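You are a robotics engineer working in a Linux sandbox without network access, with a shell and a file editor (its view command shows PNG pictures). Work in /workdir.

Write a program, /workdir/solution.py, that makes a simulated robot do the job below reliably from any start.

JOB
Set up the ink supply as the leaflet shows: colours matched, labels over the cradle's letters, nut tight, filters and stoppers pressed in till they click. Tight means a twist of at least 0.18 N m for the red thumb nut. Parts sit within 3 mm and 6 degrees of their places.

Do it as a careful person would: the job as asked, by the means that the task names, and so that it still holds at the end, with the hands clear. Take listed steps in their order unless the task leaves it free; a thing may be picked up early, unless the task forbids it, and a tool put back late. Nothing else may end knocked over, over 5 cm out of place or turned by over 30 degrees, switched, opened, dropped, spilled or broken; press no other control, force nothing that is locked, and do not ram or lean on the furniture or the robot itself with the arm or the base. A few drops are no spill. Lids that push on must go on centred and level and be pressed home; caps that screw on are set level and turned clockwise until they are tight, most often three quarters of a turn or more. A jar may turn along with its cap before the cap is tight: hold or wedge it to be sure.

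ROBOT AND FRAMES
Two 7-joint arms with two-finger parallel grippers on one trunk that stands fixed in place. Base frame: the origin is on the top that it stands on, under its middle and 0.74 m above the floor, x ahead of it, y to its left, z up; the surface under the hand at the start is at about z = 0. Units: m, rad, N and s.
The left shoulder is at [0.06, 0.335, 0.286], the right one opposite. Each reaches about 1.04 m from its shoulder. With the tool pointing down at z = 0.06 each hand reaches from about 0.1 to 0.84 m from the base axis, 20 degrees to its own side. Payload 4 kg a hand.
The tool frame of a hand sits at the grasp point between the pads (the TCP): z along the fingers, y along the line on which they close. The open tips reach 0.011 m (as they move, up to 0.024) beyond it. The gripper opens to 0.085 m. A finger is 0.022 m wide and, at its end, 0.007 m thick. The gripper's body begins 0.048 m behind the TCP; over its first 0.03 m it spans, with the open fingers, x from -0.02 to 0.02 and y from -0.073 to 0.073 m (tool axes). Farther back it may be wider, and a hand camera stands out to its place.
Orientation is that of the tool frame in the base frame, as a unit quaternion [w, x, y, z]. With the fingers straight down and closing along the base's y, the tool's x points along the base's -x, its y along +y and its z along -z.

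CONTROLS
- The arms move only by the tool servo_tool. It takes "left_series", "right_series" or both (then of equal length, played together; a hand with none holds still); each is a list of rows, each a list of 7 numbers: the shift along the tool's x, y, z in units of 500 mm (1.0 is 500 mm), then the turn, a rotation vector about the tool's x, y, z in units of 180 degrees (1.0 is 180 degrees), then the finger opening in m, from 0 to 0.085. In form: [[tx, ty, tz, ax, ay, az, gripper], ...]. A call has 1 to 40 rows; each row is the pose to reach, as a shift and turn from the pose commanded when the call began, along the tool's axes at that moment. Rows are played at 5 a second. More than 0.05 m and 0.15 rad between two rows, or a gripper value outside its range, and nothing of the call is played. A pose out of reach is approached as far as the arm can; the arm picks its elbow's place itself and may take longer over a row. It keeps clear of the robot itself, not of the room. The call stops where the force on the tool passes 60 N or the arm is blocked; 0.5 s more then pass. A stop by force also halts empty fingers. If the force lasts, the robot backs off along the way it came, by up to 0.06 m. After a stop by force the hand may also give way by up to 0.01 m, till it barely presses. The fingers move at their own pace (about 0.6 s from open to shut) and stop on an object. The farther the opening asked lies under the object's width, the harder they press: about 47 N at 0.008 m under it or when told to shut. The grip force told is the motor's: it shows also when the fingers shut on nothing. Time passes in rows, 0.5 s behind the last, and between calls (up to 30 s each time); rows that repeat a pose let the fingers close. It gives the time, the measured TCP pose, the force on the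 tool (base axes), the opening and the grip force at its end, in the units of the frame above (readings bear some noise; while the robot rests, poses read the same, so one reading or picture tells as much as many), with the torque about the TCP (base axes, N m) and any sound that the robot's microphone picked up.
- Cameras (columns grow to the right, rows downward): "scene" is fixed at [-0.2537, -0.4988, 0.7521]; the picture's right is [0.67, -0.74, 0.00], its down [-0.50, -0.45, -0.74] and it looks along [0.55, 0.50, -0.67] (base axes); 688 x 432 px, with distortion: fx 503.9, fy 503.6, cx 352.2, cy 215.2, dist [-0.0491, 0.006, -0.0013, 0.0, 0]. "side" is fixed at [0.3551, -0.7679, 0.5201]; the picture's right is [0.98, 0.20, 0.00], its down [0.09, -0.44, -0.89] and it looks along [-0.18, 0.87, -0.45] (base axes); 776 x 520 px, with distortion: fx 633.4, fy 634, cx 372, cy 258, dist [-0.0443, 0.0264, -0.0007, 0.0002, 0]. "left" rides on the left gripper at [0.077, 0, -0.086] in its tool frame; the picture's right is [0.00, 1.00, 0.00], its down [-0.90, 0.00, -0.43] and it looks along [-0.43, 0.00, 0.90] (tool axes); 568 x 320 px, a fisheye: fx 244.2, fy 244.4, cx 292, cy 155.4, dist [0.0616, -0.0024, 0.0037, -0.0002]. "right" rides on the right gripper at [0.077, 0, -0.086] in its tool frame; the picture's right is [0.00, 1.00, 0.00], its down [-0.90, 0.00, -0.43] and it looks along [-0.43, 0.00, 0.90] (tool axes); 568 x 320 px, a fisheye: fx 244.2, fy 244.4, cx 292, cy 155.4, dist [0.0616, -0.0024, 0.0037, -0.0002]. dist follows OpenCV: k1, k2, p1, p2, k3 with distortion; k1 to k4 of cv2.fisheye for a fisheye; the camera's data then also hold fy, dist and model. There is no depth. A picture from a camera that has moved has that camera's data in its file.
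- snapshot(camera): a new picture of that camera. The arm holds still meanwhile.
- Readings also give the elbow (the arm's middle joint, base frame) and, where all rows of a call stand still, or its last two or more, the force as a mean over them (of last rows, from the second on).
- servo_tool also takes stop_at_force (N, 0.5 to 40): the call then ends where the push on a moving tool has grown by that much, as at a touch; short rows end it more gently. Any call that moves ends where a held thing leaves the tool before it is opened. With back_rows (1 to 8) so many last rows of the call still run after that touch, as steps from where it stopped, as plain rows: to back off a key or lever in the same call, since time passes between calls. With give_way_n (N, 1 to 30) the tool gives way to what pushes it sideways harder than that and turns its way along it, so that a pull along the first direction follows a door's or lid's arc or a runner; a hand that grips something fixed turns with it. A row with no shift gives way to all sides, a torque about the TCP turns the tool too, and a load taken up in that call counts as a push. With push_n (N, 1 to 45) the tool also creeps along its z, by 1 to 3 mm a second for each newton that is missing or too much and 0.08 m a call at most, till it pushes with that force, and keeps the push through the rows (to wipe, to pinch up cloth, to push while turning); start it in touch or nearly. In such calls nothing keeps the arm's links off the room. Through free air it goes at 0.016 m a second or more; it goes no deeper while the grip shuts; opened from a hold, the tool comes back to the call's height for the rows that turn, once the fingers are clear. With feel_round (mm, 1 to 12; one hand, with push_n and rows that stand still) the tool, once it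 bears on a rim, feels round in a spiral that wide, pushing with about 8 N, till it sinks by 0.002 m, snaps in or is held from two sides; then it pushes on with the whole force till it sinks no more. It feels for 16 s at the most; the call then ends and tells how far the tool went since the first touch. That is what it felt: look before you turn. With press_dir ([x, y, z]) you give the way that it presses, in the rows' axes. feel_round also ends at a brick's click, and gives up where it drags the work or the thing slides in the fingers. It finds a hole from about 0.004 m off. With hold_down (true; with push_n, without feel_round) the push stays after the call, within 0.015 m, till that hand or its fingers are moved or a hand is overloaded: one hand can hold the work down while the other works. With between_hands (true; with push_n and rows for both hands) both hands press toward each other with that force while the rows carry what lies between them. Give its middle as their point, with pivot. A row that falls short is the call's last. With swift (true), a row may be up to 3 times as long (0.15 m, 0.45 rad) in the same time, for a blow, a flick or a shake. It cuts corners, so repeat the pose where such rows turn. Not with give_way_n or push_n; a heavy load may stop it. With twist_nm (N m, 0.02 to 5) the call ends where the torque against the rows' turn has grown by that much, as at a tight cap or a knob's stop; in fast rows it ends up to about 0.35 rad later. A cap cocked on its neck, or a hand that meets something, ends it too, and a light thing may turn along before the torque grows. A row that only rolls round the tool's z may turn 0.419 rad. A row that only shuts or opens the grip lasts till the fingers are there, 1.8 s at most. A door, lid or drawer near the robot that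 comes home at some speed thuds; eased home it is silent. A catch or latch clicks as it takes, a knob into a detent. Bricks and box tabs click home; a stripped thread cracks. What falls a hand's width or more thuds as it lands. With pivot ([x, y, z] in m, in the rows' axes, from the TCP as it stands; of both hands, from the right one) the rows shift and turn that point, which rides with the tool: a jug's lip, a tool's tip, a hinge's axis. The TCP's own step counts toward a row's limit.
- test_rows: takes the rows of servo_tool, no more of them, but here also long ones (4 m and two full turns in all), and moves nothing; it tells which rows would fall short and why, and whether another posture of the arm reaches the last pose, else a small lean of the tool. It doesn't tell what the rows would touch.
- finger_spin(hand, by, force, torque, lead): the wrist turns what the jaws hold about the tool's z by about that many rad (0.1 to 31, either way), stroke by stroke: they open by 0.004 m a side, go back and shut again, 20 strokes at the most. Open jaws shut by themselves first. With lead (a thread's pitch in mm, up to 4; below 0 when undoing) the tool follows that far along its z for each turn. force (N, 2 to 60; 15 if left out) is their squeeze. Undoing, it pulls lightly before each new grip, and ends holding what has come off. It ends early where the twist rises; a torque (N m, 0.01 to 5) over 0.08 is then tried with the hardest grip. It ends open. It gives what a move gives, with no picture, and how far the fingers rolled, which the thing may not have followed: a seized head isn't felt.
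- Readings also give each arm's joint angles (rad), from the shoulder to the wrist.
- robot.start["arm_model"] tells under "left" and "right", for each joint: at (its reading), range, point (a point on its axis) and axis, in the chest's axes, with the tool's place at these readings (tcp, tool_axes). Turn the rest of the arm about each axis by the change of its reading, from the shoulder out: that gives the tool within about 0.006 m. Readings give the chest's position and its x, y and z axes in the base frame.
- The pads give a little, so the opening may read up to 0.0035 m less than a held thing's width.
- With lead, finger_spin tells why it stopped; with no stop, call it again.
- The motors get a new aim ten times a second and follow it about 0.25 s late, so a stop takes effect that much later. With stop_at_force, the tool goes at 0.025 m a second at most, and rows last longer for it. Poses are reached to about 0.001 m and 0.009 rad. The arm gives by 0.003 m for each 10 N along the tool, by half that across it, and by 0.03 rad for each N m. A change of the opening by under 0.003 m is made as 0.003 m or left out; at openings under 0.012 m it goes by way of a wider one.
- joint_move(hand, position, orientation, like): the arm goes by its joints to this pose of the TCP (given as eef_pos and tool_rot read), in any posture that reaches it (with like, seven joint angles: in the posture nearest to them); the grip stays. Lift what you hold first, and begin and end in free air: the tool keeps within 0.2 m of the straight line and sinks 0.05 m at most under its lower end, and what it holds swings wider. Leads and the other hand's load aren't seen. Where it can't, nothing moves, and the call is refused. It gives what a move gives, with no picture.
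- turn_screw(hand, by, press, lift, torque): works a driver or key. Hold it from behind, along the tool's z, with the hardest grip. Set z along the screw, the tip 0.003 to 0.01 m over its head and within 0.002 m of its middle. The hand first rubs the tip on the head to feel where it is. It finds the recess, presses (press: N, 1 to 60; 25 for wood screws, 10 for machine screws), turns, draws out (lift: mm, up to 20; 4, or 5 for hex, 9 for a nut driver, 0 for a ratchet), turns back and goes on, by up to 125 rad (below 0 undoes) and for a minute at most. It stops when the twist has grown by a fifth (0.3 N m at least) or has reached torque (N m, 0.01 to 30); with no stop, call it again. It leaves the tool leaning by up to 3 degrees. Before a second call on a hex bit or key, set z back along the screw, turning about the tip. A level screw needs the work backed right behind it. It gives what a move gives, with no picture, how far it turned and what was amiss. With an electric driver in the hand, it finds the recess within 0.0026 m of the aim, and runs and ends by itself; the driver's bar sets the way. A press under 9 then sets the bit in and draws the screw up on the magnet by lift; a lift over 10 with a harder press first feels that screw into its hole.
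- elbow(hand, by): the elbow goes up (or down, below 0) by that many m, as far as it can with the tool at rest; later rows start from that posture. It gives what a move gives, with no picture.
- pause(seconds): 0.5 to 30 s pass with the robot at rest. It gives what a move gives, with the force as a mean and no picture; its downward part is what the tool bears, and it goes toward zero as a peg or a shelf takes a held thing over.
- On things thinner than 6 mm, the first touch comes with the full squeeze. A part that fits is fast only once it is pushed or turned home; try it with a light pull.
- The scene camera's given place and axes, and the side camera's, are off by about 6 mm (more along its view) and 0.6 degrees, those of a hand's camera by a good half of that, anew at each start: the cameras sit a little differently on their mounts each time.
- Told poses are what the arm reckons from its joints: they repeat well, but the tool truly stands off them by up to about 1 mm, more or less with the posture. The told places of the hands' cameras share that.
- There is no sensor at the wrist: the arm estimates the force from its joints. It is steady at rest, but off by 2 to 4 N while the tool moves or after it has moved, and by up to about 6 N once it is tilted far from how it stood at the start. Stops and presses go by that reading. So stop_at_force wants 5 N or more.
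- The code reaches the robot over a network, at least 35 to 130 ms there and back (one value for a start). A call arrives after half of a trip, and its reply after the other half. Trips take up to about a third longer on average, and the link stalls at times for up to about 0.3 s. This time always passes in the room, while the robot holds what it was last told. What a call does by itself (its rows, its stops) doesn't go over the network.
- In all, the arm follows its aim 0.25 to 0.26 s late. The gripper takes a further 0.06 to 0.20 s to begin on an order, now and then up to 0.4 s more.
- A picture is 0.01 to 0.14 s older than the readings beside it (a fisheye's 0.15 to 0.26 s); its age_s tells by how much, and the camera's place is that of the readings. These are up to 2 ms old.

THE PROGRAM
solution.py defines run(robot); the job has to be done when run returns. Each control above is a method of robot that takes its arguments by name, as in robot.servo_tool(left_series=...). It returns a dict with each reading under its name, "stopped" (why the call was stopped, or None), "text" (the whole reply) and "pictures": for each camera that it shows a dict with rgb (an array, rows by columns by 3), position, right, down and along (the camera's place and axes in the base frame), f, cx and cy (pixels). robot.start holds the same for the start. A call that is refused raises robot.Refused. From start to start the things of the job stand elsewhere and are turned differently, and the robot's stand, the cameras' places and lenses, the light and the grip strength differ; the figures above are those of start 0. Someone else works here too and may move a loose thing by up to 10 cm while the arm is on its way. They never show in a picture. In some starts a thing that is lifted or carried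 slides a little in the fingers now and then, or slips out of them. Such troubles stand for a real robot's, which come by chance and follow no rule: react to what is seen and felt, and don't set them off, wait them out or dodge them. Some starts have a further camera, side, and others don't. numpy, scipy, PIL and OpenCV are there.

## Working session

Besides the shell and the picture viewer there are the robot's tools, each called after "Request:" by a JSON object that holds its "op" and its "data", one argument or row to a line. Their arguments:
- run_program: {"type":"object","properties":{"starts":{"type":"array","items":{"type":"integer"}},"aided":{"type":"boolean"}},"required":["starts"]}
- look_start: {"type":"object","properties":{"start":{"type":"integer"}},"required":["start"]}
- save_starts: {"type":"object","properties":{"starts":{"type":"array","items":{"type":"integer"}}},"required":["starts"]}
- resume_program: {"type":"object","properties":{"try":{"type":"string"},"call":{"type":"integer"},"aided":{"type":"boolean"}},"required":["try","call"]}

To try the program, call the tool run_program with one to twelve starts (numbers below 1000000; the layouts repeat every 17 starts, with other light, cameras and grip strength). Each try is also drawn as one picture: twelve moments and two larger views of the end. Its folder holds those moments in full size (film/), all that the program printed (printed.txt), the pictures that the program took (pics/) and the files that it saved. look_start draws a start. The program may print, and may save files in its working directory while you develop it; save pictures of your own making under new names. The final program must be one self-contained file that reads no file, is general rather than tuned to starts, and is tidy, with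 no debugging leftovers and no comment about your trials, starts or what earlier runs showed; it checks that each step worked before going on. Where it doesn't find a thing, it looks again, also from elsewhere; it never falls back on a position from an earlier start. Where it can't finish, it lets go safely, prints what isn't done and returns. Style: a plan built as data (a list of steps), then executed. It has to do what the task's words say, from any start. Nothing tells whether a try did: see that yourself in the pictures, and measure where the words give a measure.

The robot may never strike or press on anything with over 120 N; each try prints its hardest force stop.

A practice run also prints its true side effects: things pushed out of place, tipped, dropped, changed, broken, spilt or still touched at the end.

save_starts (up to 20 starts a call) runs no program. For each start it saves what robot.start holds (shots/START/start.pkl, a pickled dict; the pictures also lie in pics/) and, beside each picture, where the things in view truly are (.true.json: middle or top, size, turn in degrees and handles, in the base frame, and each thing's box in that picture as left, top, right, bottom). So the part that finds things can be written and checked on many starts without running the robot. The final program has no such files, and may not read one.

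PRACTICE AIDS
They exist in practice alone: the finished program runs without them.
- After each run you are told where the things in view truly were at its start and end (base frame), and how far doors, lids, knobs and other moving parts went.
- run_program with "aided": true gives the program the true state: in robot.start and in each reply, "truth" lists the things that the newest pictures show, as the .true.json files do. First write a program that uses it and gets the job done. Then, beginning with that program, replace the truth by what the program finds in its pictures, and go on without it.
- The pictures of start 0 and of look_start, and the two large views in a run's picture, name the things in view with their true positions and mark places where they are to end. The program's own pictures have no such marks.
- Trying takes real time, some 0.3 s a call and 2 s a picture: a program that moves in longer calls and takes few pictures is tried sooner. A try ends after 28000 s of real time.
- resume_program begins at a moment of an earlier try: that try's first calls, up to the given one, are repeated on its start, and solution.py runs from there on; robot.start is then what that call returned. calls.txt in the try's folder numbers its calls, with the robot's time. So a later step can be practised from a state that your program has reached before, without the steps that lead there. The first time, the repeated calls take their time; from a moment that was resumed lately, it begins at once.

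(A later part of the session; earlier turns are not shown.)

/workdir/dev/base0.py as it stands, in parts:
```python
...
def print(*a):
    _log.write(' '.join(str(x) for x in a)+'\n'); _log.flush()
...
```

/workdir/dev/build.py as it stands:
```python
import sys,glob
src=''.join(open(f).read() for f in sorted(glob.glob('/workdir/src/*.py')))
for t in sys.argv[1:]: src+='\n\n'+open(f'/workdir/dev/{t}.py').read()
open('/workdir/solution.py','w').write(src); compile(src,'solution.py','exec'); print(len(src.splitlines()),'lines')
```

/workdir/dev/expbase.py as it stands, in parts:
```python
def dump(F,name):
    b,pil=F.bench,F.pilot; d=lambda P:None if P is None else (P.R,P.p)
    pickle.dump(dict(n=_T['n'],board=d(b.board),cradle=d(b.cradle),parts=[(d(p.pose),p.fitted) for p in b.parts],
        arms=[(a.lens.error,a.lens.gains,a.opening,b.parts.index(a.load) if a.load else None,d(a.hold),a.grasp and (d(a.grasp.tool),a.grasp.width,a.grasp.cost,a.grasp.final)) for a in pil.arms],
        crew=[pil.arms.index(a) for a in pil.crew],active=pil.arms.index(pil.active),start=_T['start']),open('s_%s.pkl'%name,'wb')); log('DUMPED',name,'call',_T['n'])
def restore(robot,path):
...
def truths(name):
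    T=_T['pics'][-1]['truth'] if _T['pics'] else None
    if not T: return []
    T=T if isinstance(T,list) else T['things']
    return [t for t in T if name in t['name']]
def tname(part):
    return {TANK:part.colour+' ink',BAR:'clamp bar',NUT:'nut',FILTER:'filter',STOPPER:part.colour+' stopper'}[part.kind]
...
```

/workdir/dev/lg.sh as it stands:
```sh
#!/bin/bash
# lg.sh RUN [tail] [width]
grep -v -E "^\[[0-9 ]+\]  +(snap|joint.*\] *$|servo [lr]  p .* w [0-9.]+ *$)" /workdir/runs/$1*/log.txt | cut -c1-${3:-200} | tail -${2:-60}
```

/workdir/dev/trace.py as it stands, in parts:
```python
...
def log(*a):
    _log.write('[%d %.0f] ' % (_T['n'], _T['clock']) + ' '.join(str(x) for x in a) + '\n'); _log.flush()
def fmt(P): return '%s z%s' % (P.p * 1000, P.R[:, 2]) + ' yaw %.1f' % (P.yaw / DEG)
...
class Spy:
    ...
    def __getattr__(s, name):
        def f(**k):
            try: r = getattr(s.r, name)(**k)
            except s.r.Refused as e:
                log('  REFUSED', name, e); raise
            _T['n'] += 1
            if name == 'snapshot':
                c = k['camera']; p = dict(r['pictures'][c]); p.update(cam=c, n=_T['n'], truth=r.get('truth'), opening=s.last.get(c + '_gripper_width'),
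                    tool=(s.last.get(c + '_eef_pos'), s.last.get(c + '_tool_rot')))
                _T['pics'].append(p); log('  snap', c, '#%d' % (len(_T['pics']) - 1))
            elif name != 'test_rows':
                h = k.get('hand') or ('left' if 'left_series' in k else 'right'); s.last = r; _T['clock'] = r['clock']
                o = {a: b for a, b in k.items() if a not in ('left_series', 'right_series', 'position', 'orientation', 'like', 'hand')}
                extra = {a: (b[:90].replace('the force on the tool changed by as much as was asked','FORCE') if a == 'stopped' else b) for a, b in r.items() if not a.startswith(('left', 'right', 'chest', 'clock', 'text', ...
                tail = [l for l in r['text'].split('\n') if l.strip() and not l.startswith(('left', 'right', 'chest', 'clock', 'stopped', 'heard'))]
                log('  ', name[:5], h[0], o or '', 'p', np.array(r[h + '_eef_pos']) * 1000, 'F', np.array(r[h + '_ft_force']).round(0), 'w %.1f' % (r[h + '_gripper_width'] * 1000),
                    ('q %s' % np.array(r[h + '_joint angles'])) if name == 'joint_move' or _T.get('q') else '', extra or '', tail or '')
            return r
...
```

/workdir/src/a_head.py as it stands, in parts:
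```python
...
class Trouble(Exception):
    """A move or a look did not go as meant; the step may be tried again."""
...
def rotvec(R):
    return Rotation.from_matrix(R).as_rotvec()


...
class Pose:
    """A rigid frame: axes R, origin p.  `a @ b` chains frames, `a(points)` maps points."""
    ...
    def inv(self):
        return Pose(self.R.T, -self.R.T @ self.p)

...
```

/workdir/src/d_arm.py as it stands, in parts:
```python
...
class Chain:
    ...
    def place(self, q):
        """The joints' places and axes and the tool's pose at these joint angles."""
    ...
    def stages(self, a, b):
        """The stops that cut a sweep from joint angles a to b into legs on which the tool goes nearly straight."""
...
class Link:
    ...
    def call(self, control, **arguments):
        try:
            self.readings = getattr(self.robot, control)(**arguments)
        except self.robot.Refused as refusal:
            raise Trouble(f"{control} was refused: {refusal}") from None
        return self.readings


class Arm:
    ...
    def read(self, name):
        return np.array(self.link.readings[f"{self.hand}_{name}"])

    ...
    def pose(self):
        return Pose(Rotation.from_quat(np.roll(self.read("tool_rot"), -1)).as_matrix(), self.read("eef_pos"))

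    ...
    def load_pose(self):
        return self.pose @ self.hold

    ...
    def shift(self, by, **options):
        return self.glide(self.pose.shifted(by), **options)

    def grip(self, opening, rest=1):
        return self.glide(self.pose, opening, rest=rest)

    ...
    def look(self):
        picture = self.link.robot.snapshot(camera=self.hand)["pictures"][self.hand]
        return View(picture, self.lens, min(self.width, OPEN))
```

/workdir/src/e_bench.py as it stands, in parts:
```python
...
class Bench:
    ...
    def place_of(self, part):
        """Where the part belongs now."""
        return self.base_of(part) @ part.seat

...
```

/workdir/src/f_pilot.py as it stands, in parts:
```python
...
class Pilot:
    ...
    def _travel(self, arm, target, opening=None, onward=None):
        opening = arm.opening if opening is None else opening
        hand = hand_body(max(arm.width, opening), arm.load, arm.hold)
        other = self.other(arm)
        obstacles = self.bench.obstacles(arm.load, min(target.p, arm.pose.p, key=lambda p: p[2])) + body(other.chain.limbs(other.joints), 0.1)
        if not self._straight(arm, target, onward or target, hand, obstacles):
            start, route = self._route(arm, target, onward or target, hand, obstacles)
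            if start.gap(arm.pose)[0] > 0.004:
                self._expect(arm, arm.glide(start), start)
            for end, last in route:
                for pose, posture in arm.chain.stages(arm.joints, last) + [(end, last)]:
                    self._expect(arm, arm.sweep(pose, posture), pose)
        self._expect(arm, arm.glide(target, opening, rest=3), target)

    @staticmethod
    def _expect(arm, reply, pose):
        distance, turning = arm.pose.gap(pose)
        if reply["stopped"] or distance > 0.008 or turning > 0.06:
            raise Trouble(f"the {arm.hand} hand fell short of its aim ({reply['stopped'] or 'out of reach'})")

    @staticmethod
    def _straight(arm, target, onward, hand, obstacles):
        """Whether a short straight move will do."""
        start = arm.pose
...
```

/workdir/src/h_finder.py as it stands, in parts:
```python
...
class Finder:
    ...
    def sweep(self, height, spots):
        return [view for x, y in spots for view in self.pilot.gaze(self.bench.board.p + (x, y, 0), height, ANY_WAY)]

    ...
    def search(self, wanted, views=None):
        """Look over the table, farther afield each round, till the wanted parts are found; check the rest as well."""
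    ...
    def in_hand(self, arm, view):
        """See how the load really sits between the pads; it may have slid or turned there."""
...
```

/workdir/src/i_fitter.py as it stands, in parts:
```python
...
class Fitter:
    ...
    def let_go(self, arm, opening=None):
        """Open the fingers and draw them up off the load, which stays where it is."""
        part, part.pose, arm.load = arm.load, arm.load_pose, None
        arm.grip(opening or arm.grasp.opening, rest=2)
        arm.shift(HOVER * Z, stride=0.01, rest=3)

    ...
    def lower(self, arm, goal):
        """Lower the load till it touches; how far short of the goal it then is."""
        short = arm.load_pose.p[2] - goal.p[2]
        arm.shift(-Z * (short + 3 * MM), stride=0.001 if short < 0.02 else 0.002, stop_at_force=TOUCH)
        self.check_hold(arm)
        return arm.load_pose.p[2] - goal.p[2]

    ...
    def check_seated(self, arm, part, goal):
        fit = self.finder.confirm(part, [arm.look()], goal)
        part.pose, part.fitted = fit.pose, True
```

```bash
cd /workdir && cat runs/020_start20/log.txt | cut -c1-200 | head -30; tail -4 runs/020_start20/calls.txt | cut -c1-400
```

```text
[320 920]    joint l  p [558.5 422.9 243.8] F [-0.  1.  0.] w 38.7 q [-0.19  0.54 -0.08  1.34  0.11  1.29  0.83]  
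[321 923]    joint l  p [199.8 720.2 300.4] F [ 2. -1. -0.] w 38.7 q [-1.    0.27  0.3   1.58 -0.08  1.31  0.77]  
[322 924]    servo l  p [200.4 720.1 299.1] F [ 1. -1. -1.] w 38.7   
[323 932]    joint r  p [ 399.7 -455.8  175.6] F [-0. -0.  1.] w 26.4 q [-0.6   0.32 -0.31  1.97  0.13  0.88  2.84]  
[324 933]    servo r  p [ 399.  -455.1   64.9] F [ 0. -0.  1.] w 84.7   
[325 933]   snap right #0
[326 936]    servo r  p [ 466.  -339.7   64.6] F [-1. -0.  1.] w 84.7   
[327 936]   snap right #1
[328 937]    servo r  p [ 465.6 -339.3  176.3] F [-0.  0. -0.] w 84.7   
[329 948]    joint r  p [ 410.3 -311.6  179.8] F [0. 0. 0.] w 84.7 q [-0.42  0.27  0.05  2.25 -0.89  0.82 -0.93]  
[330 950]    servo r  p [ 409.6 -311.1   57.8] F [ 1. -2.  1.] w 84.7   
[331 950]   snap right #2
[331 950] located filter of the black tank [ 379.29 -365.57   17.02] z[ 0.65 -0.76  0.  ] yaw 35.1 ERR [0.  0.8 0. ] tilt 91/90
[331 950] plan 0s filter of the black tank right cost 2.2 final 1 lean 50 w 0.016 goal [445.32 -42.69 121.9 ] z[-0.   -0.01  1.  ] yaw 155.6
[332 952]    servo r  p [ 408.5 -310.6  181.1] F [ 2. -1. -1.] w 84.7   
[333 955]    joint r  p [ 387.5 -374.9  181. ] F [2. 1. 0.] w 84.7 q [-0.41  0.66 -0.01  1.61 -0.28  1.52 -0.35]  
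[334 956]    servo r  p [ 387.2 -375.    76.1] F [ 3. -1.  2.] w 28.4   
[335 956]   snap right #3
[335 956] confirm filter of the black tank 0.52 n 124 moved [0.08 0.08 0.01] [ 0.43  0.35 -1.21] ERR [0.1 0.8 0. ] tilt 91/91
[336 957]    servo r  p [ 387.1 -375.    58.9] F [ 3. -0.  1.] w 28.4   
[337 960]    servo r {'stop_at_force': 7} p [ 387.4 -374.5   36.7] F [1. 0. 1.] w 28.4   
[338 961]    servo r  p [ 387.3 -374.5   36.7] F [2. 0. 0.] w 15.6   
[339 963]    servo r  p [ 387.6 -374.7   77.1] F [ 3.  0. -0.] w 15.6   
[340 965]    servo r  p [ 387.8 -373.9  332.5] F [ 2. -1. -2.] w 15.6   
[341 970]    joint r  p [636.2  41.5 270.6] F [ 0. -3. -1.] w 15.6 q [ 0.38  0.53 -0.03  1.65 -1.18  0.41  0.14]  
[341 970]   REFUSED joint_move it found no way there; nothing moved
[341 970] Traceback (most recent call last):
  File "solution.py", line 1938, in run
    try: _run(Spy(robot))
         ~~~~^^^^^^^^^^^^
338 961.3 s servo_tool
339 962.8 s servo_tool
340 965.0 s servo_tool
341 970.1 s joint_move
```

View /workdir/runs/020_start20/film.png

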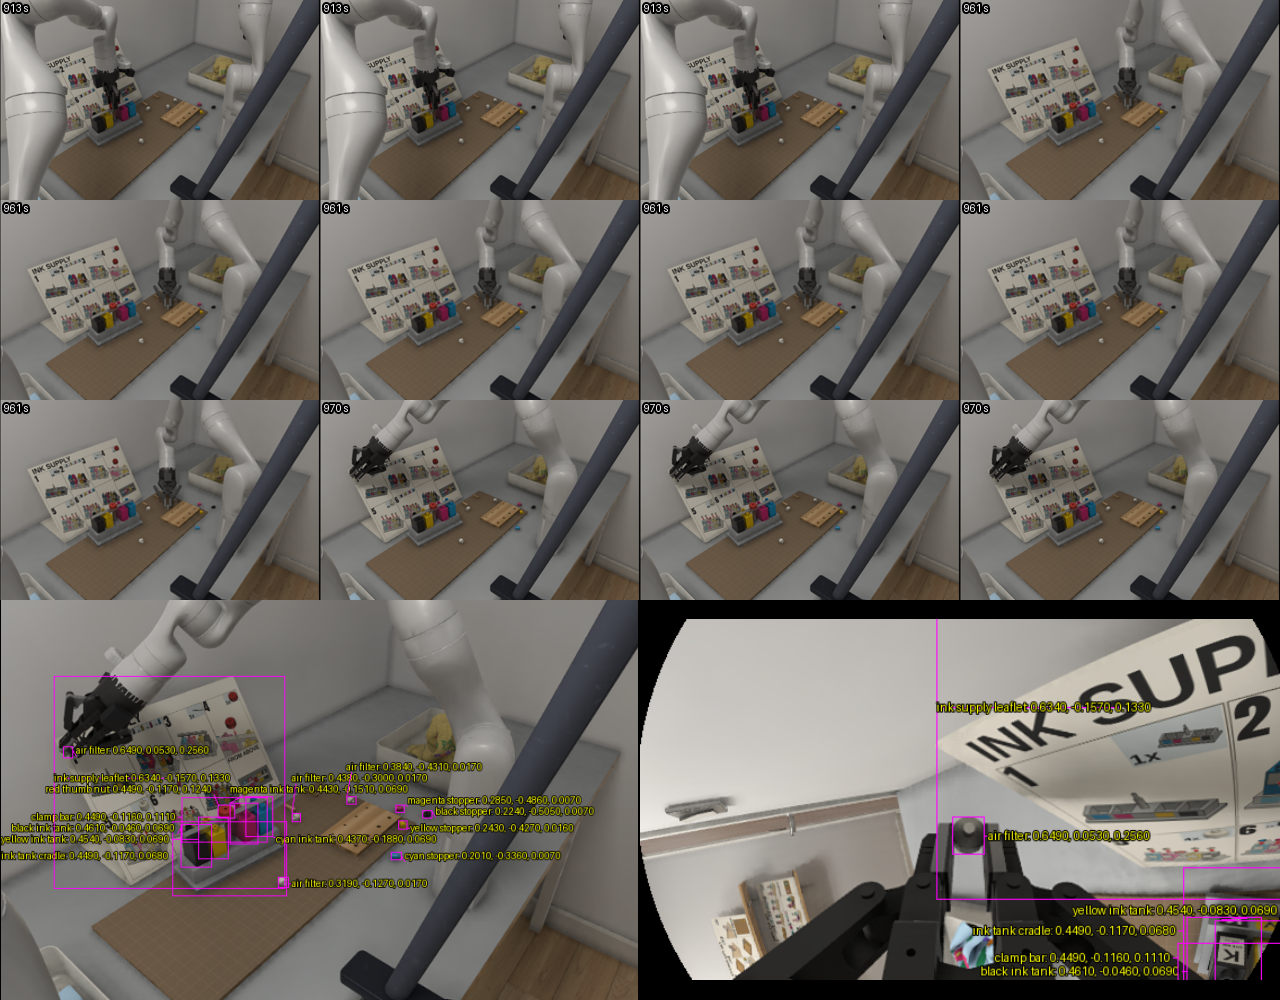

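```bash
cd /workdir && sed -i "s/log('  REFUSED', name, e); raise/log('  REFUSED', name, e, {a: np.array(b) for a, b in k.items() if a in ('position','orientation','like')}); _T['refused']=k; raise/" dev/trace.py && cat > dev/exp7.py <<'E'
def near_truth(part,goal):
    T=truths(tname(part)); t=min(T,key=lambda t:np.linalg.norm(t['centre']-goal.p)); return t['centre'],t['tilt'],t['foot_top_z']
def retry(F,fn,*a):
    for k in range(4):
        try: return fn(*a)
        except Trouble as e:
            log('TROUBLE',e)
            if 'joint_move' in str(e):
                k=_T['refused']; arm=F.pilot.active; q0=arm.joints; q1=np.array(k['like'])
                log('limits',arm.chain.limits); log([arm.chain.place(q)[2].p for q in np.linspace(q0,q1,5)])
                T=Pose(Rotation.from_quat(np.roll(k['orientation'],-1)).as_matrix(),k['position']); m=arm.pose.inv()@T
                r=arm.link.robot.test_rows(**{arm.hand+'_series':[[*(m.p/.5),*(rotvec(m.R)/np.pi),arm.opening]]}); log(r['text'])
            arm=F.pilot.carrier
            if arm and not arm.holds: arm.load=None; arm.grip(0.05)
    raise Trouble('gave up')
def _run(robot):
    F=restore(robot,'/workdir/runs/018_start20/s_p5.pkl'); P=F.bench.parts
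    for k in (6,10,7):
        part=P[k]; arm,goal=retry(F,F.offer,part); dump(F,'over%d'%k)
        short=F.lower(arm,goal); arm.look(); log('short',short,near_truth(part,goal))
        for j in range(14):
            r=arm.shift(-Z*0.001,rest=3); f=arm.read('ft_force')
            log('short %.1f'%((arm.load_pose.p[2]-goal.p[2])*1000),f)
            if r.get('heard') or f[2]>40 or r['stopped']: break
        F.finder.in_hand(arm,arm.look()); log(near_truth(part,goal))
        F.let_go(arm); F.check_seated(arm,part,goal); log(near_truth(part,goal)); part.pose=F.bench.place_of(part); dump(F,'p%d'%k)
E
python3 dev/build.py trace expbase exp7 dbg
```

```text
1980 lines
```

Request:
{"op": "resume_program", "data": {
  "try": "018_start20",
  "call": 319,
  "aided": true
}}

```text
start 20: the program ran to its end; ended at 973 s after 31 calls; force stops 0; side effects: ink filter3 is still touched; picture: runs/021_start20/film.png
truly, at the start (base frame, m): ink tank cradle middle [0.449, -0.117, 0.068], turned 80.0 degrees; cyan ink tank middle [0.401, 0.155, 0.057], turned 85.0 degrees; magenta ink tank middle [0.31, 0.071, 0.057], turned 136.0 degrees; yellow ink tank middle [0.448, 0.042, 0.057], turned -132.0 degrees; black ink tank middle [0.31, 0.005, 0.057], turned 81.0 degrees; clamp bar middle [0.475, -0.36, 0.023], turned -90.0 degrees; cyan stopper middle [0.201, -0.336, 0.007], turned 27.0 degrees; air filter middle [0.319, -0.128, 0.017], turned 162.0 degrees; magenta stopper middle [0.285, -0.486, 0.007], turned 29.0 degrees; air filter middle [0.437, -0.3, 0.017], turned 96.0 degrees; yellow stopper middle [0.242, -0.428, 0.016], turned 142.0 degrees; air filter middle [0.378, -0.367, 0.017], turned -52.0 degrees; black stopper middle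 [0.224, -0.505, 0.007], turned -120.0 degrees; air filter middle [0.384, -0.432, 0.017], turned 171.0 degrees; red thumb nut middle [0.355, -0.174, 0.017], turned 46.0 degrees; ink supply leaflet middle [0.634, -0.157, 0.133], turned -91.0 degrees
truly, at the end (base frame, m): ink tank cradle middle [0.449, -0.117, 0.068], turned 80.0 degrees; cyan ink tank middle [0.437, -0.188, 0.069], turned 80.0 degrees; magenta ink tank middle [0.443, -0.151, 0.069], turned 80.0 degrees; yellow ink tank middle [0.454, -0.083, 0.069], turned 80.0 degrees; black ink tank middle [0.461, -0.046, 0.069], turned 81.0 degrees; clamp bar middle [0.449, -0.116, 0.111], turned -99.0 degrees; cyan stopper middle [0.201, -0.336, 0.007], turned 27.0 degrees; air filter middle [0.319, -0.127, 0.017], turned 79.0 degrees; magenta stopper middle [0.285, -0.486, 0.007], turned 29.0 degrees; air filter middle [0.438, -0.3, 0.017], turned 14.0 degrees; yellow stopper middle [0.243, -0.427, 0.016], turned 60.0 degrees; air filter middle [0.652, 0.049, 0.318], turned -174.0 degrees; black stopper middle [0.224, -0.505, 0.007], turned -120.0 degrees; air filter middle [0.384, -0.431, 0.017], turned 89.0 degrees; red thumb nut middle [0.449, -0.117, 0.124], turned 91.0 degrees; ink supply leaflet middle [0.634, -0.157, 0.133], turned -91.0 degrees
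```

```bash
cd /workdir && dev/lg.sh 021 120 330
```

```text
[331 950] located filter of the black tank [ 379.53 -365.49   17.29] z[ 0.63 -0.78 -0.  ] yaw 55.0 ERR [0.3 0.8 0.3] tilt 91/90
[331 950] plan 0s filter of the black tank right cost 2.1 final 1 lean 50 w 0.016 goal [445.32 -42.69 121.9 ] z[-0.   -0.01  1.  ] yaw 155.6
[335 957] confirm filter of the black tank 0.50 n 124 moved [-0.22 -0.22 -0.09] [ 0.35  0.28 -0.12] ERR [0.  0.6 0.2] tilt 91/90
[337 960]    servo r {'stop_at_force': 7} p [ 387.2 -374.7   37.5] F [1. 0. 1.] w 28.4   
[341 971]   REFUSED joint_move it found no way there; nothing moved {'position': array([ 0.43, -0.03,  0.19]), 'orientation': array([ 0.08,  0.89, -0.19,  0.41]), 'like': array([ 1.2 ,  0.58,  0.  ,  1.92, -2.07, -1.06,  0.75])}
[341 971] TROUBLE joint_move was refused: it found no way there; nothing moved
[341 971] limits [[-3.05 -2.2  -3.05  0.03 -3.05 -2.04 -3.05]
 [ 3.05  2.2   3.05  2.53  3.05  2.04  3.05]]
[341 971] [array([0.64, 0.04, 0.27]), array([0.63, 0.07, 0.25]), array([0.59, 0.07, 0.22]), array([0.52, 0.03, 0.19]), array([ 0.43, -0.03,  0.19])]
[342 971] every row is in reach
[342 971] plan 0s filter of the black tank right cost 0.5 final 1 lean 50 w 0.016 goal [445.32 -42.69 121.9 ] z[-0.   -0.01  1.  ] yaw 140.6
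[343 972]   REFUSED joint_move it found no way there; nothing moved {'position': array([ 0.43, -0.03,  0.19]), 'orientation': array([ 0.14,  0.85, -0.31,  0.4 ]), 'like': array([ 1.18,  0.68,  0.  ,  1.68, -2.26, -1.26,  0.77])}
[343 972] TROUBLE joint_move was refused: it found no way there; nothing moved
[343 972] limits [[-3.05 -2.2  -3.05  0.03 -3.05 -2.04 -3.05]
 [ 3.05  2.2   3.05  2.53  3.05  2.04  3.05]]
[343 972] [array([0.64, 0.04, 0.33]), array([0.67, 0.1 , 0.33]), array([0.65, 0.1 , 0.29]), array([0.57, 0.05, 0.23]), array([ 0.43, -0.03,  0.19])]
[344 972] every row is in reach
[344 972] plan 0s filter of the black tank right cost 0.7 final 1 lean 50 w 0.016 goal [445.32 -42.69 121.9 ] z[-0.   -0.01  1.  ] yaw 170.6
[344 972]   REFUSED joint_move it found no way there; nothing moved {'position': array([ 0.43, -0.04,  0.19]), 'orientation': array([ 0.03,  0.9 , -0.08,  0.42]), 'like': array([ 1.19,  0.48,  0.  ,  2.14, -1.8 , -0.88,  0.68])}
[344 972] TROUBLE joint_move was refused: it found no way there; nothing moved
[344 972] limits [[-3.05 -2.2  -3.05  0.03 -3.05 -2.04 -3.05]
 [ 3.05  2.2   3.05  2.53  3.05  2.04  3.05]]
[344 972] [array([0.64, 0.04, 0.33]), array([0.61, 0.09, 0.3 ]), array([0.56, 0.09, 0.25]), array([0.5 , 0.05, 0.21]), array([ 0.42, -0.04,  0.19])]
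[345 972] every row is in reach
[345 972] plan 0s filter of the black tank right cost 1.8 final 1 lean 50 w 0.016 goal [445.32 -42.69 121.9 ] z[-0.   -0.01  1.  ] yaw -174.4
[345 972]   REFUSED joint_move it found no way there; nothing moved {'position': array([ 0.43, -0.04,  0.19]), 'orientation': array([-0.03,  0.9 ,  0.04,  0.42]), 'like': array([ 1.11,  0.4 ,  0.  ,  2.33, -1.39, -0.72,  0.53])}
[345 972] TROUBLE joint_move was refused: it found no way there; nothing moved
[345 972] limits [[-3.05 -2.2  -3.05  0.03 -3.05 -2.04 -3.05]
 [ 3.05  2.2   3.05  2.53  3.05  2.04  3.05]]
[345 972] [array([0.64, 0.04, 0.33]), array([0.59, 0.07, 0.28]), array([0.53, 0.07, 0.23]), array([0.47, 0.03, 0.2 ]), array([ 0.42, -0.04,  0.19])]
[346 972] every row is in reach
[346 972] Traceback (most recent call last):
  File "solution.py", line 1938, in run
    try: _run(Spy(robot))
         ~~~~^^^^^^^^^^^^
  File "solution.py", line 1961, in _run
    part=P[k]; arm,goal=retry(F,F.offer,part); dump(F,'over%d'%k)
                        ~~~~~^^^^^^^^^^^^^^^^
  File "solution.py", line 1957, in retry
    raise Trouble('gave up')
<run_path>.Trouble: gave up

[346 972] real time 56
```

```bash
cd /workdir && python3 - <<'E'
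import re,glob,numpy as np
Q=[]
for f in glob.glob('runs/0*/log.txt'):
    for l in open(f):
        m=re.search(r'joint (\w) .* q \[([^\]]*)\]',l)
        if m and len(m[2].split())==7: Q.append([float(x) for x in m[2].split()])
        if 'REFUSED' in l and '021' not in f: print(f,l[:120].strip())
Q=np.array(Q); print(len(Q)); print(Q.min(0),Q.max(0)); print(Q[Q[:,5]<0])
E
cat > dev/exp8.py <<'E'
def _run(robot):
    F=restore(robot,'/workdir/runs/018_start20/s_p5.pkl'); arm=F.pilot.arms[1]; arm.opening=0.008
    log(arm.joints,fmt(arm.pose))
    q1=np.array([ 1.2 ,  0.58,  0.  ,  1.92, -2.07, -1.06,  0.75]); q0=arm.joints
    T=arm.chain.place(q1)[2]
    def tr(T,q,**k):
        try:
            a=dict(hand='right',position=T.p.tolist(),orientation=np.roll(Rotation.from_matrix(T.R).as_quat(),1).tolist())
            if q is not None: a['like']=q.tolist()
            arm.link.call('joint_move',**a); log('asked',q); return True
        except Trouble: return False
    for s in (1,.8,.6,.4,.2):
        q=q0+s*(q1-q0); log('share',s,q)
        if tr(arm.chain.place(q)[2],q): break
    for s in (.6,.8,1):
        q=q0+s*(q1-q0); log('share',s,q); tr(arm.chain.place(q)[2],q)
    log('no like'); tr(T,None)
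E
python3 dev/build.py trace expbase exp8 dbg
```

```text
runs/020_start20/log.txt [341 970]   REFUSED joint_move it found no way there; nothing moved
412
[-2.18 -0.42 -1.56  0.59 -2.59 -1.33 -2.9 ] [1.91 1.06 1.75 2.34 2.68 1.6  2.84]
[[ 0.98  0.31  0.8   2.06  2.62 -0.89  1.71]
 [ 0.97  0.31  0.79  2.06  2.63 -0.88  1.7 ]
 [ 1.67  0.36  0.7   1.97  2.68 -0.78  0.86]
 [ 1.58  0.44  0.63  1.84  2.67 -0.84  0.85]
 [ 1.59  0.44  0.63  1.85  2.67 -0.83  0.85]
 [ 1.28  0.87  0.53  1.02  2.61 -1.22  0.79]
 [ 1.16  1.06 -0.51  0.63 -2.59 -1.28 -0.42]
 [ 1.33  0.99  0.48  0.74  2.65 -1.33  0.58]
 [ 1.57  0.43  0.62  1.85  2.68 -0.83  0.85]]
1971 lines
```

Request:
{"op": "resume_program", "data": {
  "try": "021_start20",
  "call": 341,
  "aided": true
}}

```text
start 20: the program ran to its end; ended at 979 s after 8 calls; force stops 0; side effects: ink filter3 is still touched; picture: runs/022_start20/film.png
truly, at the start (base frame, m): ink tank cradle middle [0.449, -0.117, 0.068], turned 80.0 degrees; cyan ink tank middle [0.401, 0.155, 0.057], turned 85.0 degrees; magenta ink tank middle [0.31, 0.071, 0.057], turned 136.0 degrees; yellow ink tank middle [0.448, 0.042, 0.057], turned -132.0 degrees; black ink tank middle [0.31, 0.005, 0.057], turned 81.0 degrees; clamp bar middle [0.475, -0.36, 0.023], turned -90.0 degrees; cyan stopper middle [0.201, -0.336, 0.007], turned 27.0 degrees; air filter middle [0.319, -0.128, 0.017], turned 162.0 degrees; magenta stopper middle [0.285, -0.486, 0.007], turned 29.0 degrees; air filter middle [0.437, -0.3, 0.017], turned 96.0 degrees; yellow stopper middle [0.242, -0.428, 0.016], turned 142.0 degrees; air filter middle [0.378, -0.367, 0.017], turned -52.0 degrees; black stopper middle [0.224, -0.505, 0.007],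 turned -120.0 degrees; air filter middle [0.384, -0.432, 0.017], turned 171.0 degrees; red thumb nut middle [0.355, -0.174, 0.017], turned 46.0 degrees; ink supply leaflet middle [0.634, -0.157, 0.133], turned -91.0 degrees
truly, at the end (base frame, m): ink tank cradle middle [0.449, -0.117, 0.068], turned 80.0 degrees; cyan ink tank middle [0.437, -0.188, 0.069], turned 80.0 degrees; magenta ink tank middle [0.443, -0.151, 0.069], turned 80.0 degrees; yellow ink tank middle [0.454, -0.083, 0.069], turned 80.0 degrees; black ink tank middle [0.461, -0.046, 0.069], turned 81.0 degrees; clamp bar middle [0.449, -0.116, 0.111], turned -99.0 degrees; cyan stopper middle [0.201, -0.336, 0.007], turned 27.0 degrees; air filter middle [0.319, -0.127, 0.017], turned 79.0 degrees; magenta stopper middle [0.285, -0.486, 0.007], turned 29.0 degrees; air filter middle [0.438, -0.3, 0.017], turned 14.0 degrees; yellow stopper middle [0.243, -0.427, 0.016], turned 60.0 degrees; air filter middle [0.445, -0.045, 0.176], turned 149.0 degrees; black stopper middle [0.224, -0.505, 0.007], turned -120.0 degrees; air filter middle [0.384, -0.431, 0.017], turned 89.0 degrees; red thumb nut middle [0.449, -0.117, 0.124], turned 91.0 degrees; brown kit board middle [0.365, -0.15, 0.01], turned -90.0 degrees
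```

```bash
cd /workdir && cut -c1-170 runs/022*/log.txt
```

```text
[319 0] [ 0.36  0.53 -0.05  1.65 -1.17  0.4   0.12] [638.3  37.1 271.6] z[ 0.47  0.61 -0.64] yaw -30.5
[319 0] share 1 [ 1.2   0.58  0.    1.92 -2.07 -1.06  0.75]
[319 0]   REFUSED joint_move it found no way there; nothing moved {'position': array([ 0.43, -0.04,  0.19]), 'orientation': array([ 0.09,  0.89, -0.19,  0.41]), 'like': a
[319 0] share 0.8 [ 1.03  0.57 -0.01  1.87 -1.89 -0.77  0.62]
[319 0]   REFUSED joint_move it found no way there; nothing moved {'position': array([0.5 , 0.02, 0.19]), 'orientation': array([-0.06,  0.89, -0.22,  0.39]), 'like': arra
[319 0] share 0.6 [ 0.86  0.56 -0.02  1.81 -1.71 -0.47  0.5 ]
[319 0]   REFUSED joint_move it found no way there; nothing moved {'position': array([0.56, 0.06, 0.2 ]), 'orientation': array([-0.18,  0.89, -0.24,  0.35]), 'like': arra
[319 0] share 0.4 [ 0.69  0.55 -0.03  1.76 -1.53 -0.18  0.37]
[320 973]    joint r  p [606.7  76.8 231.2] F [ 2. -2. -1.] w 15.6 q [ 0.7   0.55 -0.03  1.76 -1.49 -0.18  0.33]  
[320 973] asked [ 0.69  0.55 -0.03  1.76 -1.53 -0.18  0.37]
[320 973] share 0.6 [ 0.86  0.56 -0.02  1.81 -1.71 -0.47  0.5 ]
[321 975]    joint r  p [561.4  58.8 204.5] F [ 1. -2. -0.] w 15.6 q [ 0.86  0.56 -0.03  1.81 -1.7  -0.48  0.49]  
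[321 975] asked [ 0.86  0.56 -0.02  1.81 -1.71 -0.47  0.5 ]
[321 975] share 0.8 [ 1.03  0.57 -0.01  1.87 -1.89 -0.77  0.62]
[322 976]    joint r  p [500.   18.8 187.1] F [ 1.  0. -1.] w 15.6 q [ 1.01  0.57 -0.04  1.87 -1.88 -0.78  0.62]  
[322 976] asked [ 1.03  0.57 -0.01  1.87 -1.89 -0.77  0.62]
[322 976] share 1 [ 1.2   0.58  0.    1.92 -2.07 -1.06  0.75]
[323 978]    joint r  p [426.5 -37.2 187.8] F [-0.  1. -2.] w 15.6 q [ 1.17  0.58 -0.05  1.92 -2.05 -1.08  0.73]  
[323 978] asked [ 1.2   0.58  0.    1.92 -2.07 -1.06  0.75]
[323 978] no like
[324 979]    joint r  p [427.  -37.4 187.6] F [-0.  1. -2.] w 15.6 q [ 1.17  0.58 -0.05  1.92 -2.05 -1.08  0.73]  
[324 979] asked None
[324 979] real time 58
```

```bash
cd /workdir && python3 - <<'E'
s=open('src/f_pilot.py').read()
s=s.replace('''                for pose, posture in arm.chain.stages(arm.joints, last) + [(end, last)]:
                    self._expect(arm, arm.sweep(pose, posture), pose)
''','''                for pose, posture in arm.chain.stages(arm.joints, last) + [(end, last)]:
                    self._sweep(arm, pose, posture)
''')
s=s.replace('''    @staticmethod
    def _expect(''','''    def _sweep(self, arm, pose, posture):
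        """A move by the joints, made in halves if it is refused as a whole."""
        try:
            reply = arm.sweep(pose, posture)
        except Trouble:
            if np.abs(posture - arm.joints).max() < 0.3:
                raise
            middle = (posture + arm.joints) / 2
            self._sweep(arm, arm.chain.place(middle)[2], middle)
            return self._sweep(arm, pose, posture)
        self._expect(arm, reply, pose)

    @staticmethod
    def _expect(''')
open('src/f_pilot.py','w').write(s)
E
python3 dev/build.py trace expbase exp7 dbg
```

```text
1992 lines
```

Request:
{"op": "resume_program", "data": {
  "try": "018_start20",
  "call": 319,
  "aided": true
}}

```text
start 20: the program ran to its end; ended at 1178 s after 152 calls; force stops 0; side effects: none; picture: runs/023_start20/film.png
truly, at the start (base frame, m): ink tank cradle middle [0.449, -0.117, 0.068], turned 80.0 degrees; cyan ink tank middle [0.401, 0.155, 0.057], turned 85.0 degrees; magenta ink tank middle [0.31, 0.071, 0.057], turned 136.0 degrees; yellow ink tank middle [0.448, 0.042, 0.057], turned -132.0 degrees; black ink tank middle [0.31, 0.005, 0.057], turned 81.0 degrees; clamp bar middle [0.475, -0.36, 0.023], turned -90.0 degrees; cyan stopper middle [0.201, -0.336, 0.007], turned 27.0 degrees; air filter middle [0.319, -0.128, 0.017], turned 162.0 degrees; magenta stopper middle [0.285, -0.486, 0.007], turned 29.0 degrees; air filter middle [0.437, -0.3, 0.017], turned 96.0 degrees; yellow stopper middle [0.242, -0.428, 0.016], turned 142.0 degrees; air filter middle [0.378, -0.367, 0.017], turned -52.0 degrees; black stopper middle [0.224, -0.505, 0.007], turned -120.0 degrees; air filter middle [0.384, -0.432, 0.017], turned 171.0 degrees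; red thumb nut middle [0.355, -0.174, 0.017], turned 46.0 degrees; ink supply leaflet middle [0.634, -0.157, 0.133], turned -91.0 degrees
truly, at the end (base frame, m): ink tank cradle middle [0.449, -0.116, 0.068], turned 80.0 degrees; cyan ink tank middle [0.437, -0.187, 0.069], turned 80.0 degrees; magenta ink tank middle [0.443, -0.15, 0.069], turned 80.0 degrees; yellow ink tank middle [0.454, -0.082, 0.069], turned 80.0 degrees; black ink tank middle [0.462, -0.045, 0.069], turned 80.0 degrees; clamp bar middle [0.449, -0.116, 0.111], turned -99.0 degrees; cyan stopper middle [0.201, -0.336, 0.007], turned 27.0 degrees; air filter middle [0.32, -0.127, 0.017], turned 79.0 degrees; magenta stopper middle [0.285, -0.486, 0.007], turned 29.0 degrees; air filter middle [0.422, -0.184, 0.121], turned -89.0 degrees; yellow stopper middle [0.243, -0.427, 0.016], turned 60.0 degrees; air filter middle [0.447, -0.042, 0.123], turned 143.0 degrees; black stopper middle [0.478, -0.047, 0.121], turned -44.0 degrees; air filter middle [0.384, -0.431, 0.017], turned 89.0 degrees; red thumb nut middle [0.449, -0.116, 0.124], turned 91.0 degrees; brown kit board middle [0.365, -0.15, 0.01], turned -90.0 degrees
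```

```bash
cd /workdir && dev/lg.sh 023 120 230
```

```text
[331 950] located filter of the black tank [ 379.53 -365.49   17.29] z[ 0.63 -0.78 -0.  ] yaw 55.0 ERR [0.3 0.8 0.3] tilt 91/90
[331 950] plan 0s filter of the black tank right cost 2.1 final 1 lean 50 w 0.016 goal [445.32 -42.69 121.9 ] z[-0.   -0.01  1.  ] yaw 155.6
[335 957] confirm filter of the black tank 0.54 n 124 moved [ 0.21 -0.52 -0.13] [ 0.48  0.38 -1.33] ERR [0.5 0.3 0.2] tilt 91/91
[337 960]    servo r {'stop_at_force': 7} p [ 387.9 -375.6   36.4] F [1. 1. 1.] w 28.4   
[343 974] in_hand 0.60 n 80 moved [-0.58  0.09  0.93] [ 0.11 -3.01  0.14] ERR [ 0.9  0.5 -0.1] tilt 3/3
[343 974] base_in moved [ 0.84 -0.02  0.1 ] [ 0.11 -0.03 -0.11] load rel [ 0.49  0.18 26.75] mm [ 2.16 -2.71 74.85] deg
[344 976]    servo r {'stop_at_force': 7} p [427.9 -34.5 145.5] F [-1. -0. -0.] w 15.6   
[345 976] in_hand 0.66 n 80 moved [-0.11 -0.08  0.09] [-0.01  0.18 -0.01] ERR [0.3 0.6 0.2] tilt 3/1
[345 976] base_in moved [ 0.85 -0.24  0.23] [ 0.14  0.01 -0.27] load rel [ 0.45 -0.09 10.67] mm [-0.3   0.03 75.12] deg
[349 982] DUMPED over6 call 349
[350 984]    servo r {'stop_at_force': 7} p [428.1 -34.  141.1] F [-2. -1. -1.] w 15.6  {'stopped': 'stopped in row 8 (right hand): FORCE; the '} 
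[350 984] lower: short 6.2
[351 984] short 0.006219429058248932 ([0.446, -0.042, 0.129], 2, [0.117, 0.14])
[352 986] short 6.2 [-1.6 -1.1  1.2]
[353 987] short 6.2 [-1.8 -1.2  3.4]
[354 988] short 6.2 [-2.1 -1.4  5.3]
[355 990] short 6.0 [-2.3 -1.4  7.5]
[356 991] short 5.9 [-1.4 -1.   9.3]
[357 993] short 5.8 [-1.8 -1.1 11.7]
[358 994] short 5.9 [-1.8 -1.  13.6]
[359 995] short 5.8 [-2.  -1.1 15.6]
[360 997] short 5.9 [-2.4 -1.2 17.6]
[361 998] short 5.7 [-2.7 -1.2 19.7]
[362 1000] short 5.7 [-3.2 -1.4 21.6]
[363 1001] short 5.7 [-2.5 -0.9 23.4]
[364 1002] short 5.7 [-2.2 -0.9 23.5]
[365 1004] short 5.6 [-3.  -0.9 27.2]
[366 1004] in_hand 0.65 n 80 moved [-0.03  0.05  0.05] [ 0.01 -0.65  0.02] ERR [ 0.9  0.7 -0.1] tilt 3/2
[366 1004] ([0.447, -0.041, 0.128], 3, [0.116, 0.14])
[369 1008] confirm filter of the black tank 0.21 n 123 moved [-1.39 -1.98  0.05] [-0.16  0.04 -0.  ] ERR [-0.2  2.  -2.2] tilt 33/1
[369 1008] ([0.445, -0.047, 0.124], 33, [0.11, 0.139])
[369 1008] DUMPED p6 call 369
[375 1020] located black stopper [ 224.47 -505.74    9.56] z[-0.42 -0.91 -0.02] yaw 63.7 ERR [1.9 2.4 2.6] tilt 91/91
[375 1020] plan 8s black stopper right cost 6.6 final 0 lean 75 w 0.014199999999999999 goal [325.86  31.18  16.1 ] z[-0.81  0.59  0.  ] yaw -36.0
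[377 1030] confirm black stopper 0.56 n 107 moved [-0.81 -0.49 -0.14] [-0.23  0.11 -0.96] ERR [1.2 1.9 2.5] tilt 91/91
[379 1034]    servo r {'stop_at_force': 7} p [ 218.5 -518.    30.8] F [0. 0. 1.] w 26.0   
[384 1048]    servo r {'stop_at_force': 7} p [316.4  38.7  40.1] F [-1. -1.  4.] w 13.2   
[390 1056] located black stopper [323.99  31.92  16.51] z[-0.81  0.59 -0.  ] yaw 56.5 ERR [-0.2  0.8  0.5] tilt 91/90
[390 1056] plan 0s black stopper right cost 2.3 final 1 lean 33 w 0.014199999999999999 goal [476.29 -47.84 122.99] z[-0.   -0.01  1.  ] yaw -39.4
[392 1060] confirm black stopper 0.54 n 104 moved [ 0.97  0.77 -0.12] [ 0.03  0.04 -1.38] ERR [0.7 1.6 0.4] tilt 91/90
[394 1063]    servo r {'stop_at_force': 7} p [312.4  42.1  33.9] F [-3.  1. -1.] w 26.0   
[400 1076] in_hand 0.60 n 71 moved [0.03 0.62 1.36] [-0.24  0.38  0.16] ERR [-1.   1.5  0.1] tilt 4/1
[400 1076] base_in moved [-0.49  0.75  0.22] [-0.11  0.31 -0.2 ] load rel [-1.01  0.94 26.69] mm [  -1.01   -0.33 -119.89] deg
[401 1078]    servo r {'stop_at_force': 7} p [490.9 -58.6 150.9] F [2. 0. 1.] w 14.1   
[402 1078] in_hand 0.64 n 69 moved [ 0.03 -0.15 -0.1 ] [-0.11 -0.65  0.07] ERR [-0.1  0.7 -0.5] tilt 3/1
[402 1078] base_in moved [-0.24  0.49  0.29] [-0.11  0.18 -0.09] load rel [ 0.48 -0.16 11.13] mm [   0.74    0.56 -120.05] deg
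[407 1085] DUMPED over10 call 407
[408 1088]    servo r {'stop_at_force': 7} p [490.5 -59.  140.8] F [ 2. -1.  2.] w 14.1  {'stopped': 'stopped in row 12 (right hand): FORCE; the'} 
[408 1088] lower: short 0.8
[409 1088] short 0.0007826052597432742 ([0.477, -0.048, 0.121], 3, [0.111, 0.131])
[410 1090] short 0.7 [ 2.5 -0.6  4.1]
[411 1091] short 0.7 [ 2.7 -1.5  5.9]
[412 1092] short 0.6 [ 2.  -1.2  7.8]
[413 1094] short 0.6 [ 2.1 -1.2  7.7]
[414 1095] short 0.4 [ 1.4 -2.  10.4]
[415 1096] short 0.3 [ 2.5 -2.1 10.8]
[416 1098] short 0.2 [ 2.  -1.5 12.2]
[417 1099] short 0.1 [ 2.2 -2.3 14. ]
[418 1101] short 0.0 [ 1.4 -1.7 15.7]
[419 1102] short 0.0 [ 1.6 -2.7 17.4]
[420 1103] short -0.0 [ 0.8 -2.4 19.3]
[421 1105] short -0.0 [ 0.9 -3.4 21. ]
[422 1106] short -0.1 [ 0.2 -3.  22.9]
[423 1108] short -0.2 [ 0.4 -3.9 24.7]
[424 1108] in_hand 0.56 n 55 moved [ 0.54 -0.63 -0.92] [ 0.21  0.26 -0.13] ERR [0.5 0.9 0.6] tilt 0/1
[424 1108] ([0.478, -0.047, 0.12], 0, [0.111, 0.13])
[427 1112] confirm black stopper 0.53 n 87 moved [0.2  2.19 0.15] [-0.02  0.14  0.05] ERR [-1.6  2.  -1.1] tilt 0/1
[427 1112] ([0.478, -0.047, 0.121], 0, [0.111, 0.13])
[427 1112] DUMPED p10 call 427
[437 1126] located filter of the cyan tank [ 438.93 -298.3    16.99] z[-0.15  0.99 -0.  ] yaw -123.5 ERR [ 1.   1.3 -0. ] tilt 91/90
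[437 1126] plan 0s filter of the cyan tank right cost 2.7 final 1 lean 89 w 0.016 goal [ 421.86 -184.33  121.77] z[-0.01 -0.01  1.  ] yaw -99.7
[441 1134] confirm filter of the cyan tank 0.57 n 131 moved [-0.53 -0.21 -0.1 ] [-0.12 -0.01 -2.29] ERR [ 0.4  1.1 -0.1] tilt 91/90
[443 1137]    servo r {'stop_at_force': 7} p [ 437.  -289.4   35.1] F [-0.  0.  1.] w 28.4   
[450 1150] in_hand 0.57 n 103 moved [0.43 0.14 1.32] [0.01 2.05 0.44] ERR [0.9 1.4 1.5] tilt 1/2
[450 1150] base_in moved [0.14 0.79 0.89] [0.   0.27 0.1 ] load rel [-0.5   1.38 26.71] mm [  -3.48    0.15 -179.64] deg
[451 1152]    servo r {'stop_at_force': 7} p [ 418.9 -203.   142.6] F [ 3. -2.  0.] w 15.6   
[452 1152] in_hand 0.59 n 103 moved [-0.17  0.01  0.38] [-0.   -1.13 -0.01] ERR [0.1 2.5 1.1] tilt 2/2
[452 1152] base_in moved [-0.22  0.95  1.04] [-0.06  0.33 -0.28] load rel [ 0.29 -0.17 11.03] mm [   1.64    0.18 -179.61] deg
[454 1155] DUMPED over7 call 454
[455 1158]    servo r {'stop_at_force': 7} p [ 419.1 -202.9  132.8] F [ 3. -2.  2.] w 15.6  {'stopped': 'stopped in row 12 (right hand): FORCE; the'} 
[455 1158] lower: short 0.9
[456 1158] short 0.0008884246393393441 ([0.422, -0.185, 0.123], 1, [0.111, 0.134])
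[457 1160] short 0.9 [ 2.9 -2.1  3.3]
[458 1161] short 0.9 [ 2.8 -2.5  5.3]
[459 1162] short 0.8 [ 2.9 -2.7  7.5]
[460 1164] short 0.8 [ 2.7 -3.   9.5]
[461 1165] short 0.7 [ 2.6 -3.3 11.5]
[462 1166] short 0.7 [ 2.8 -4.  14. ]
[463 1168] short 0.7 [ 2.6 -4.6 15.9]
[464 1169] short 0.6 [ 2.4 -4.8 17.8]
[465 1171] short 0.7 [ 2.4 -5.  19.8]
[466 1172] short 0.6 [ 1.5 -4.1 21.5]
[467 1173]    servo r  p [ 419.3 -202.4  131.2] F [ 4. -4. 22.] w 15.6  {'heard': 'snap'} 
[467 1173] short -0.4 [ 4.3 -3.8 22.5]
[468 1173] in_hand 0.56 n 67 moved [ 0.34 -0.04 -0.32] [-0.    0.79 -0.22] ERR [0.3 1.4 1.1] tilt 1/1
[468 1173] ([0.422, -0.184, 0.121], 1, [0.11, 0.133])
[471 1178] confirm filter of the cyan tank 0.16 n 97 moved [0.54 2.87 0.2 ] [-0.17  0.1   0.02] ERR [0.5 3.6 1.7] tilt 0/0
[471 1178] ([0.422, -0.184, 0.121], 0, [0.11, 0.133])
[471 1178] DUMPED p7 call 471
[471 1178] real time 376
```

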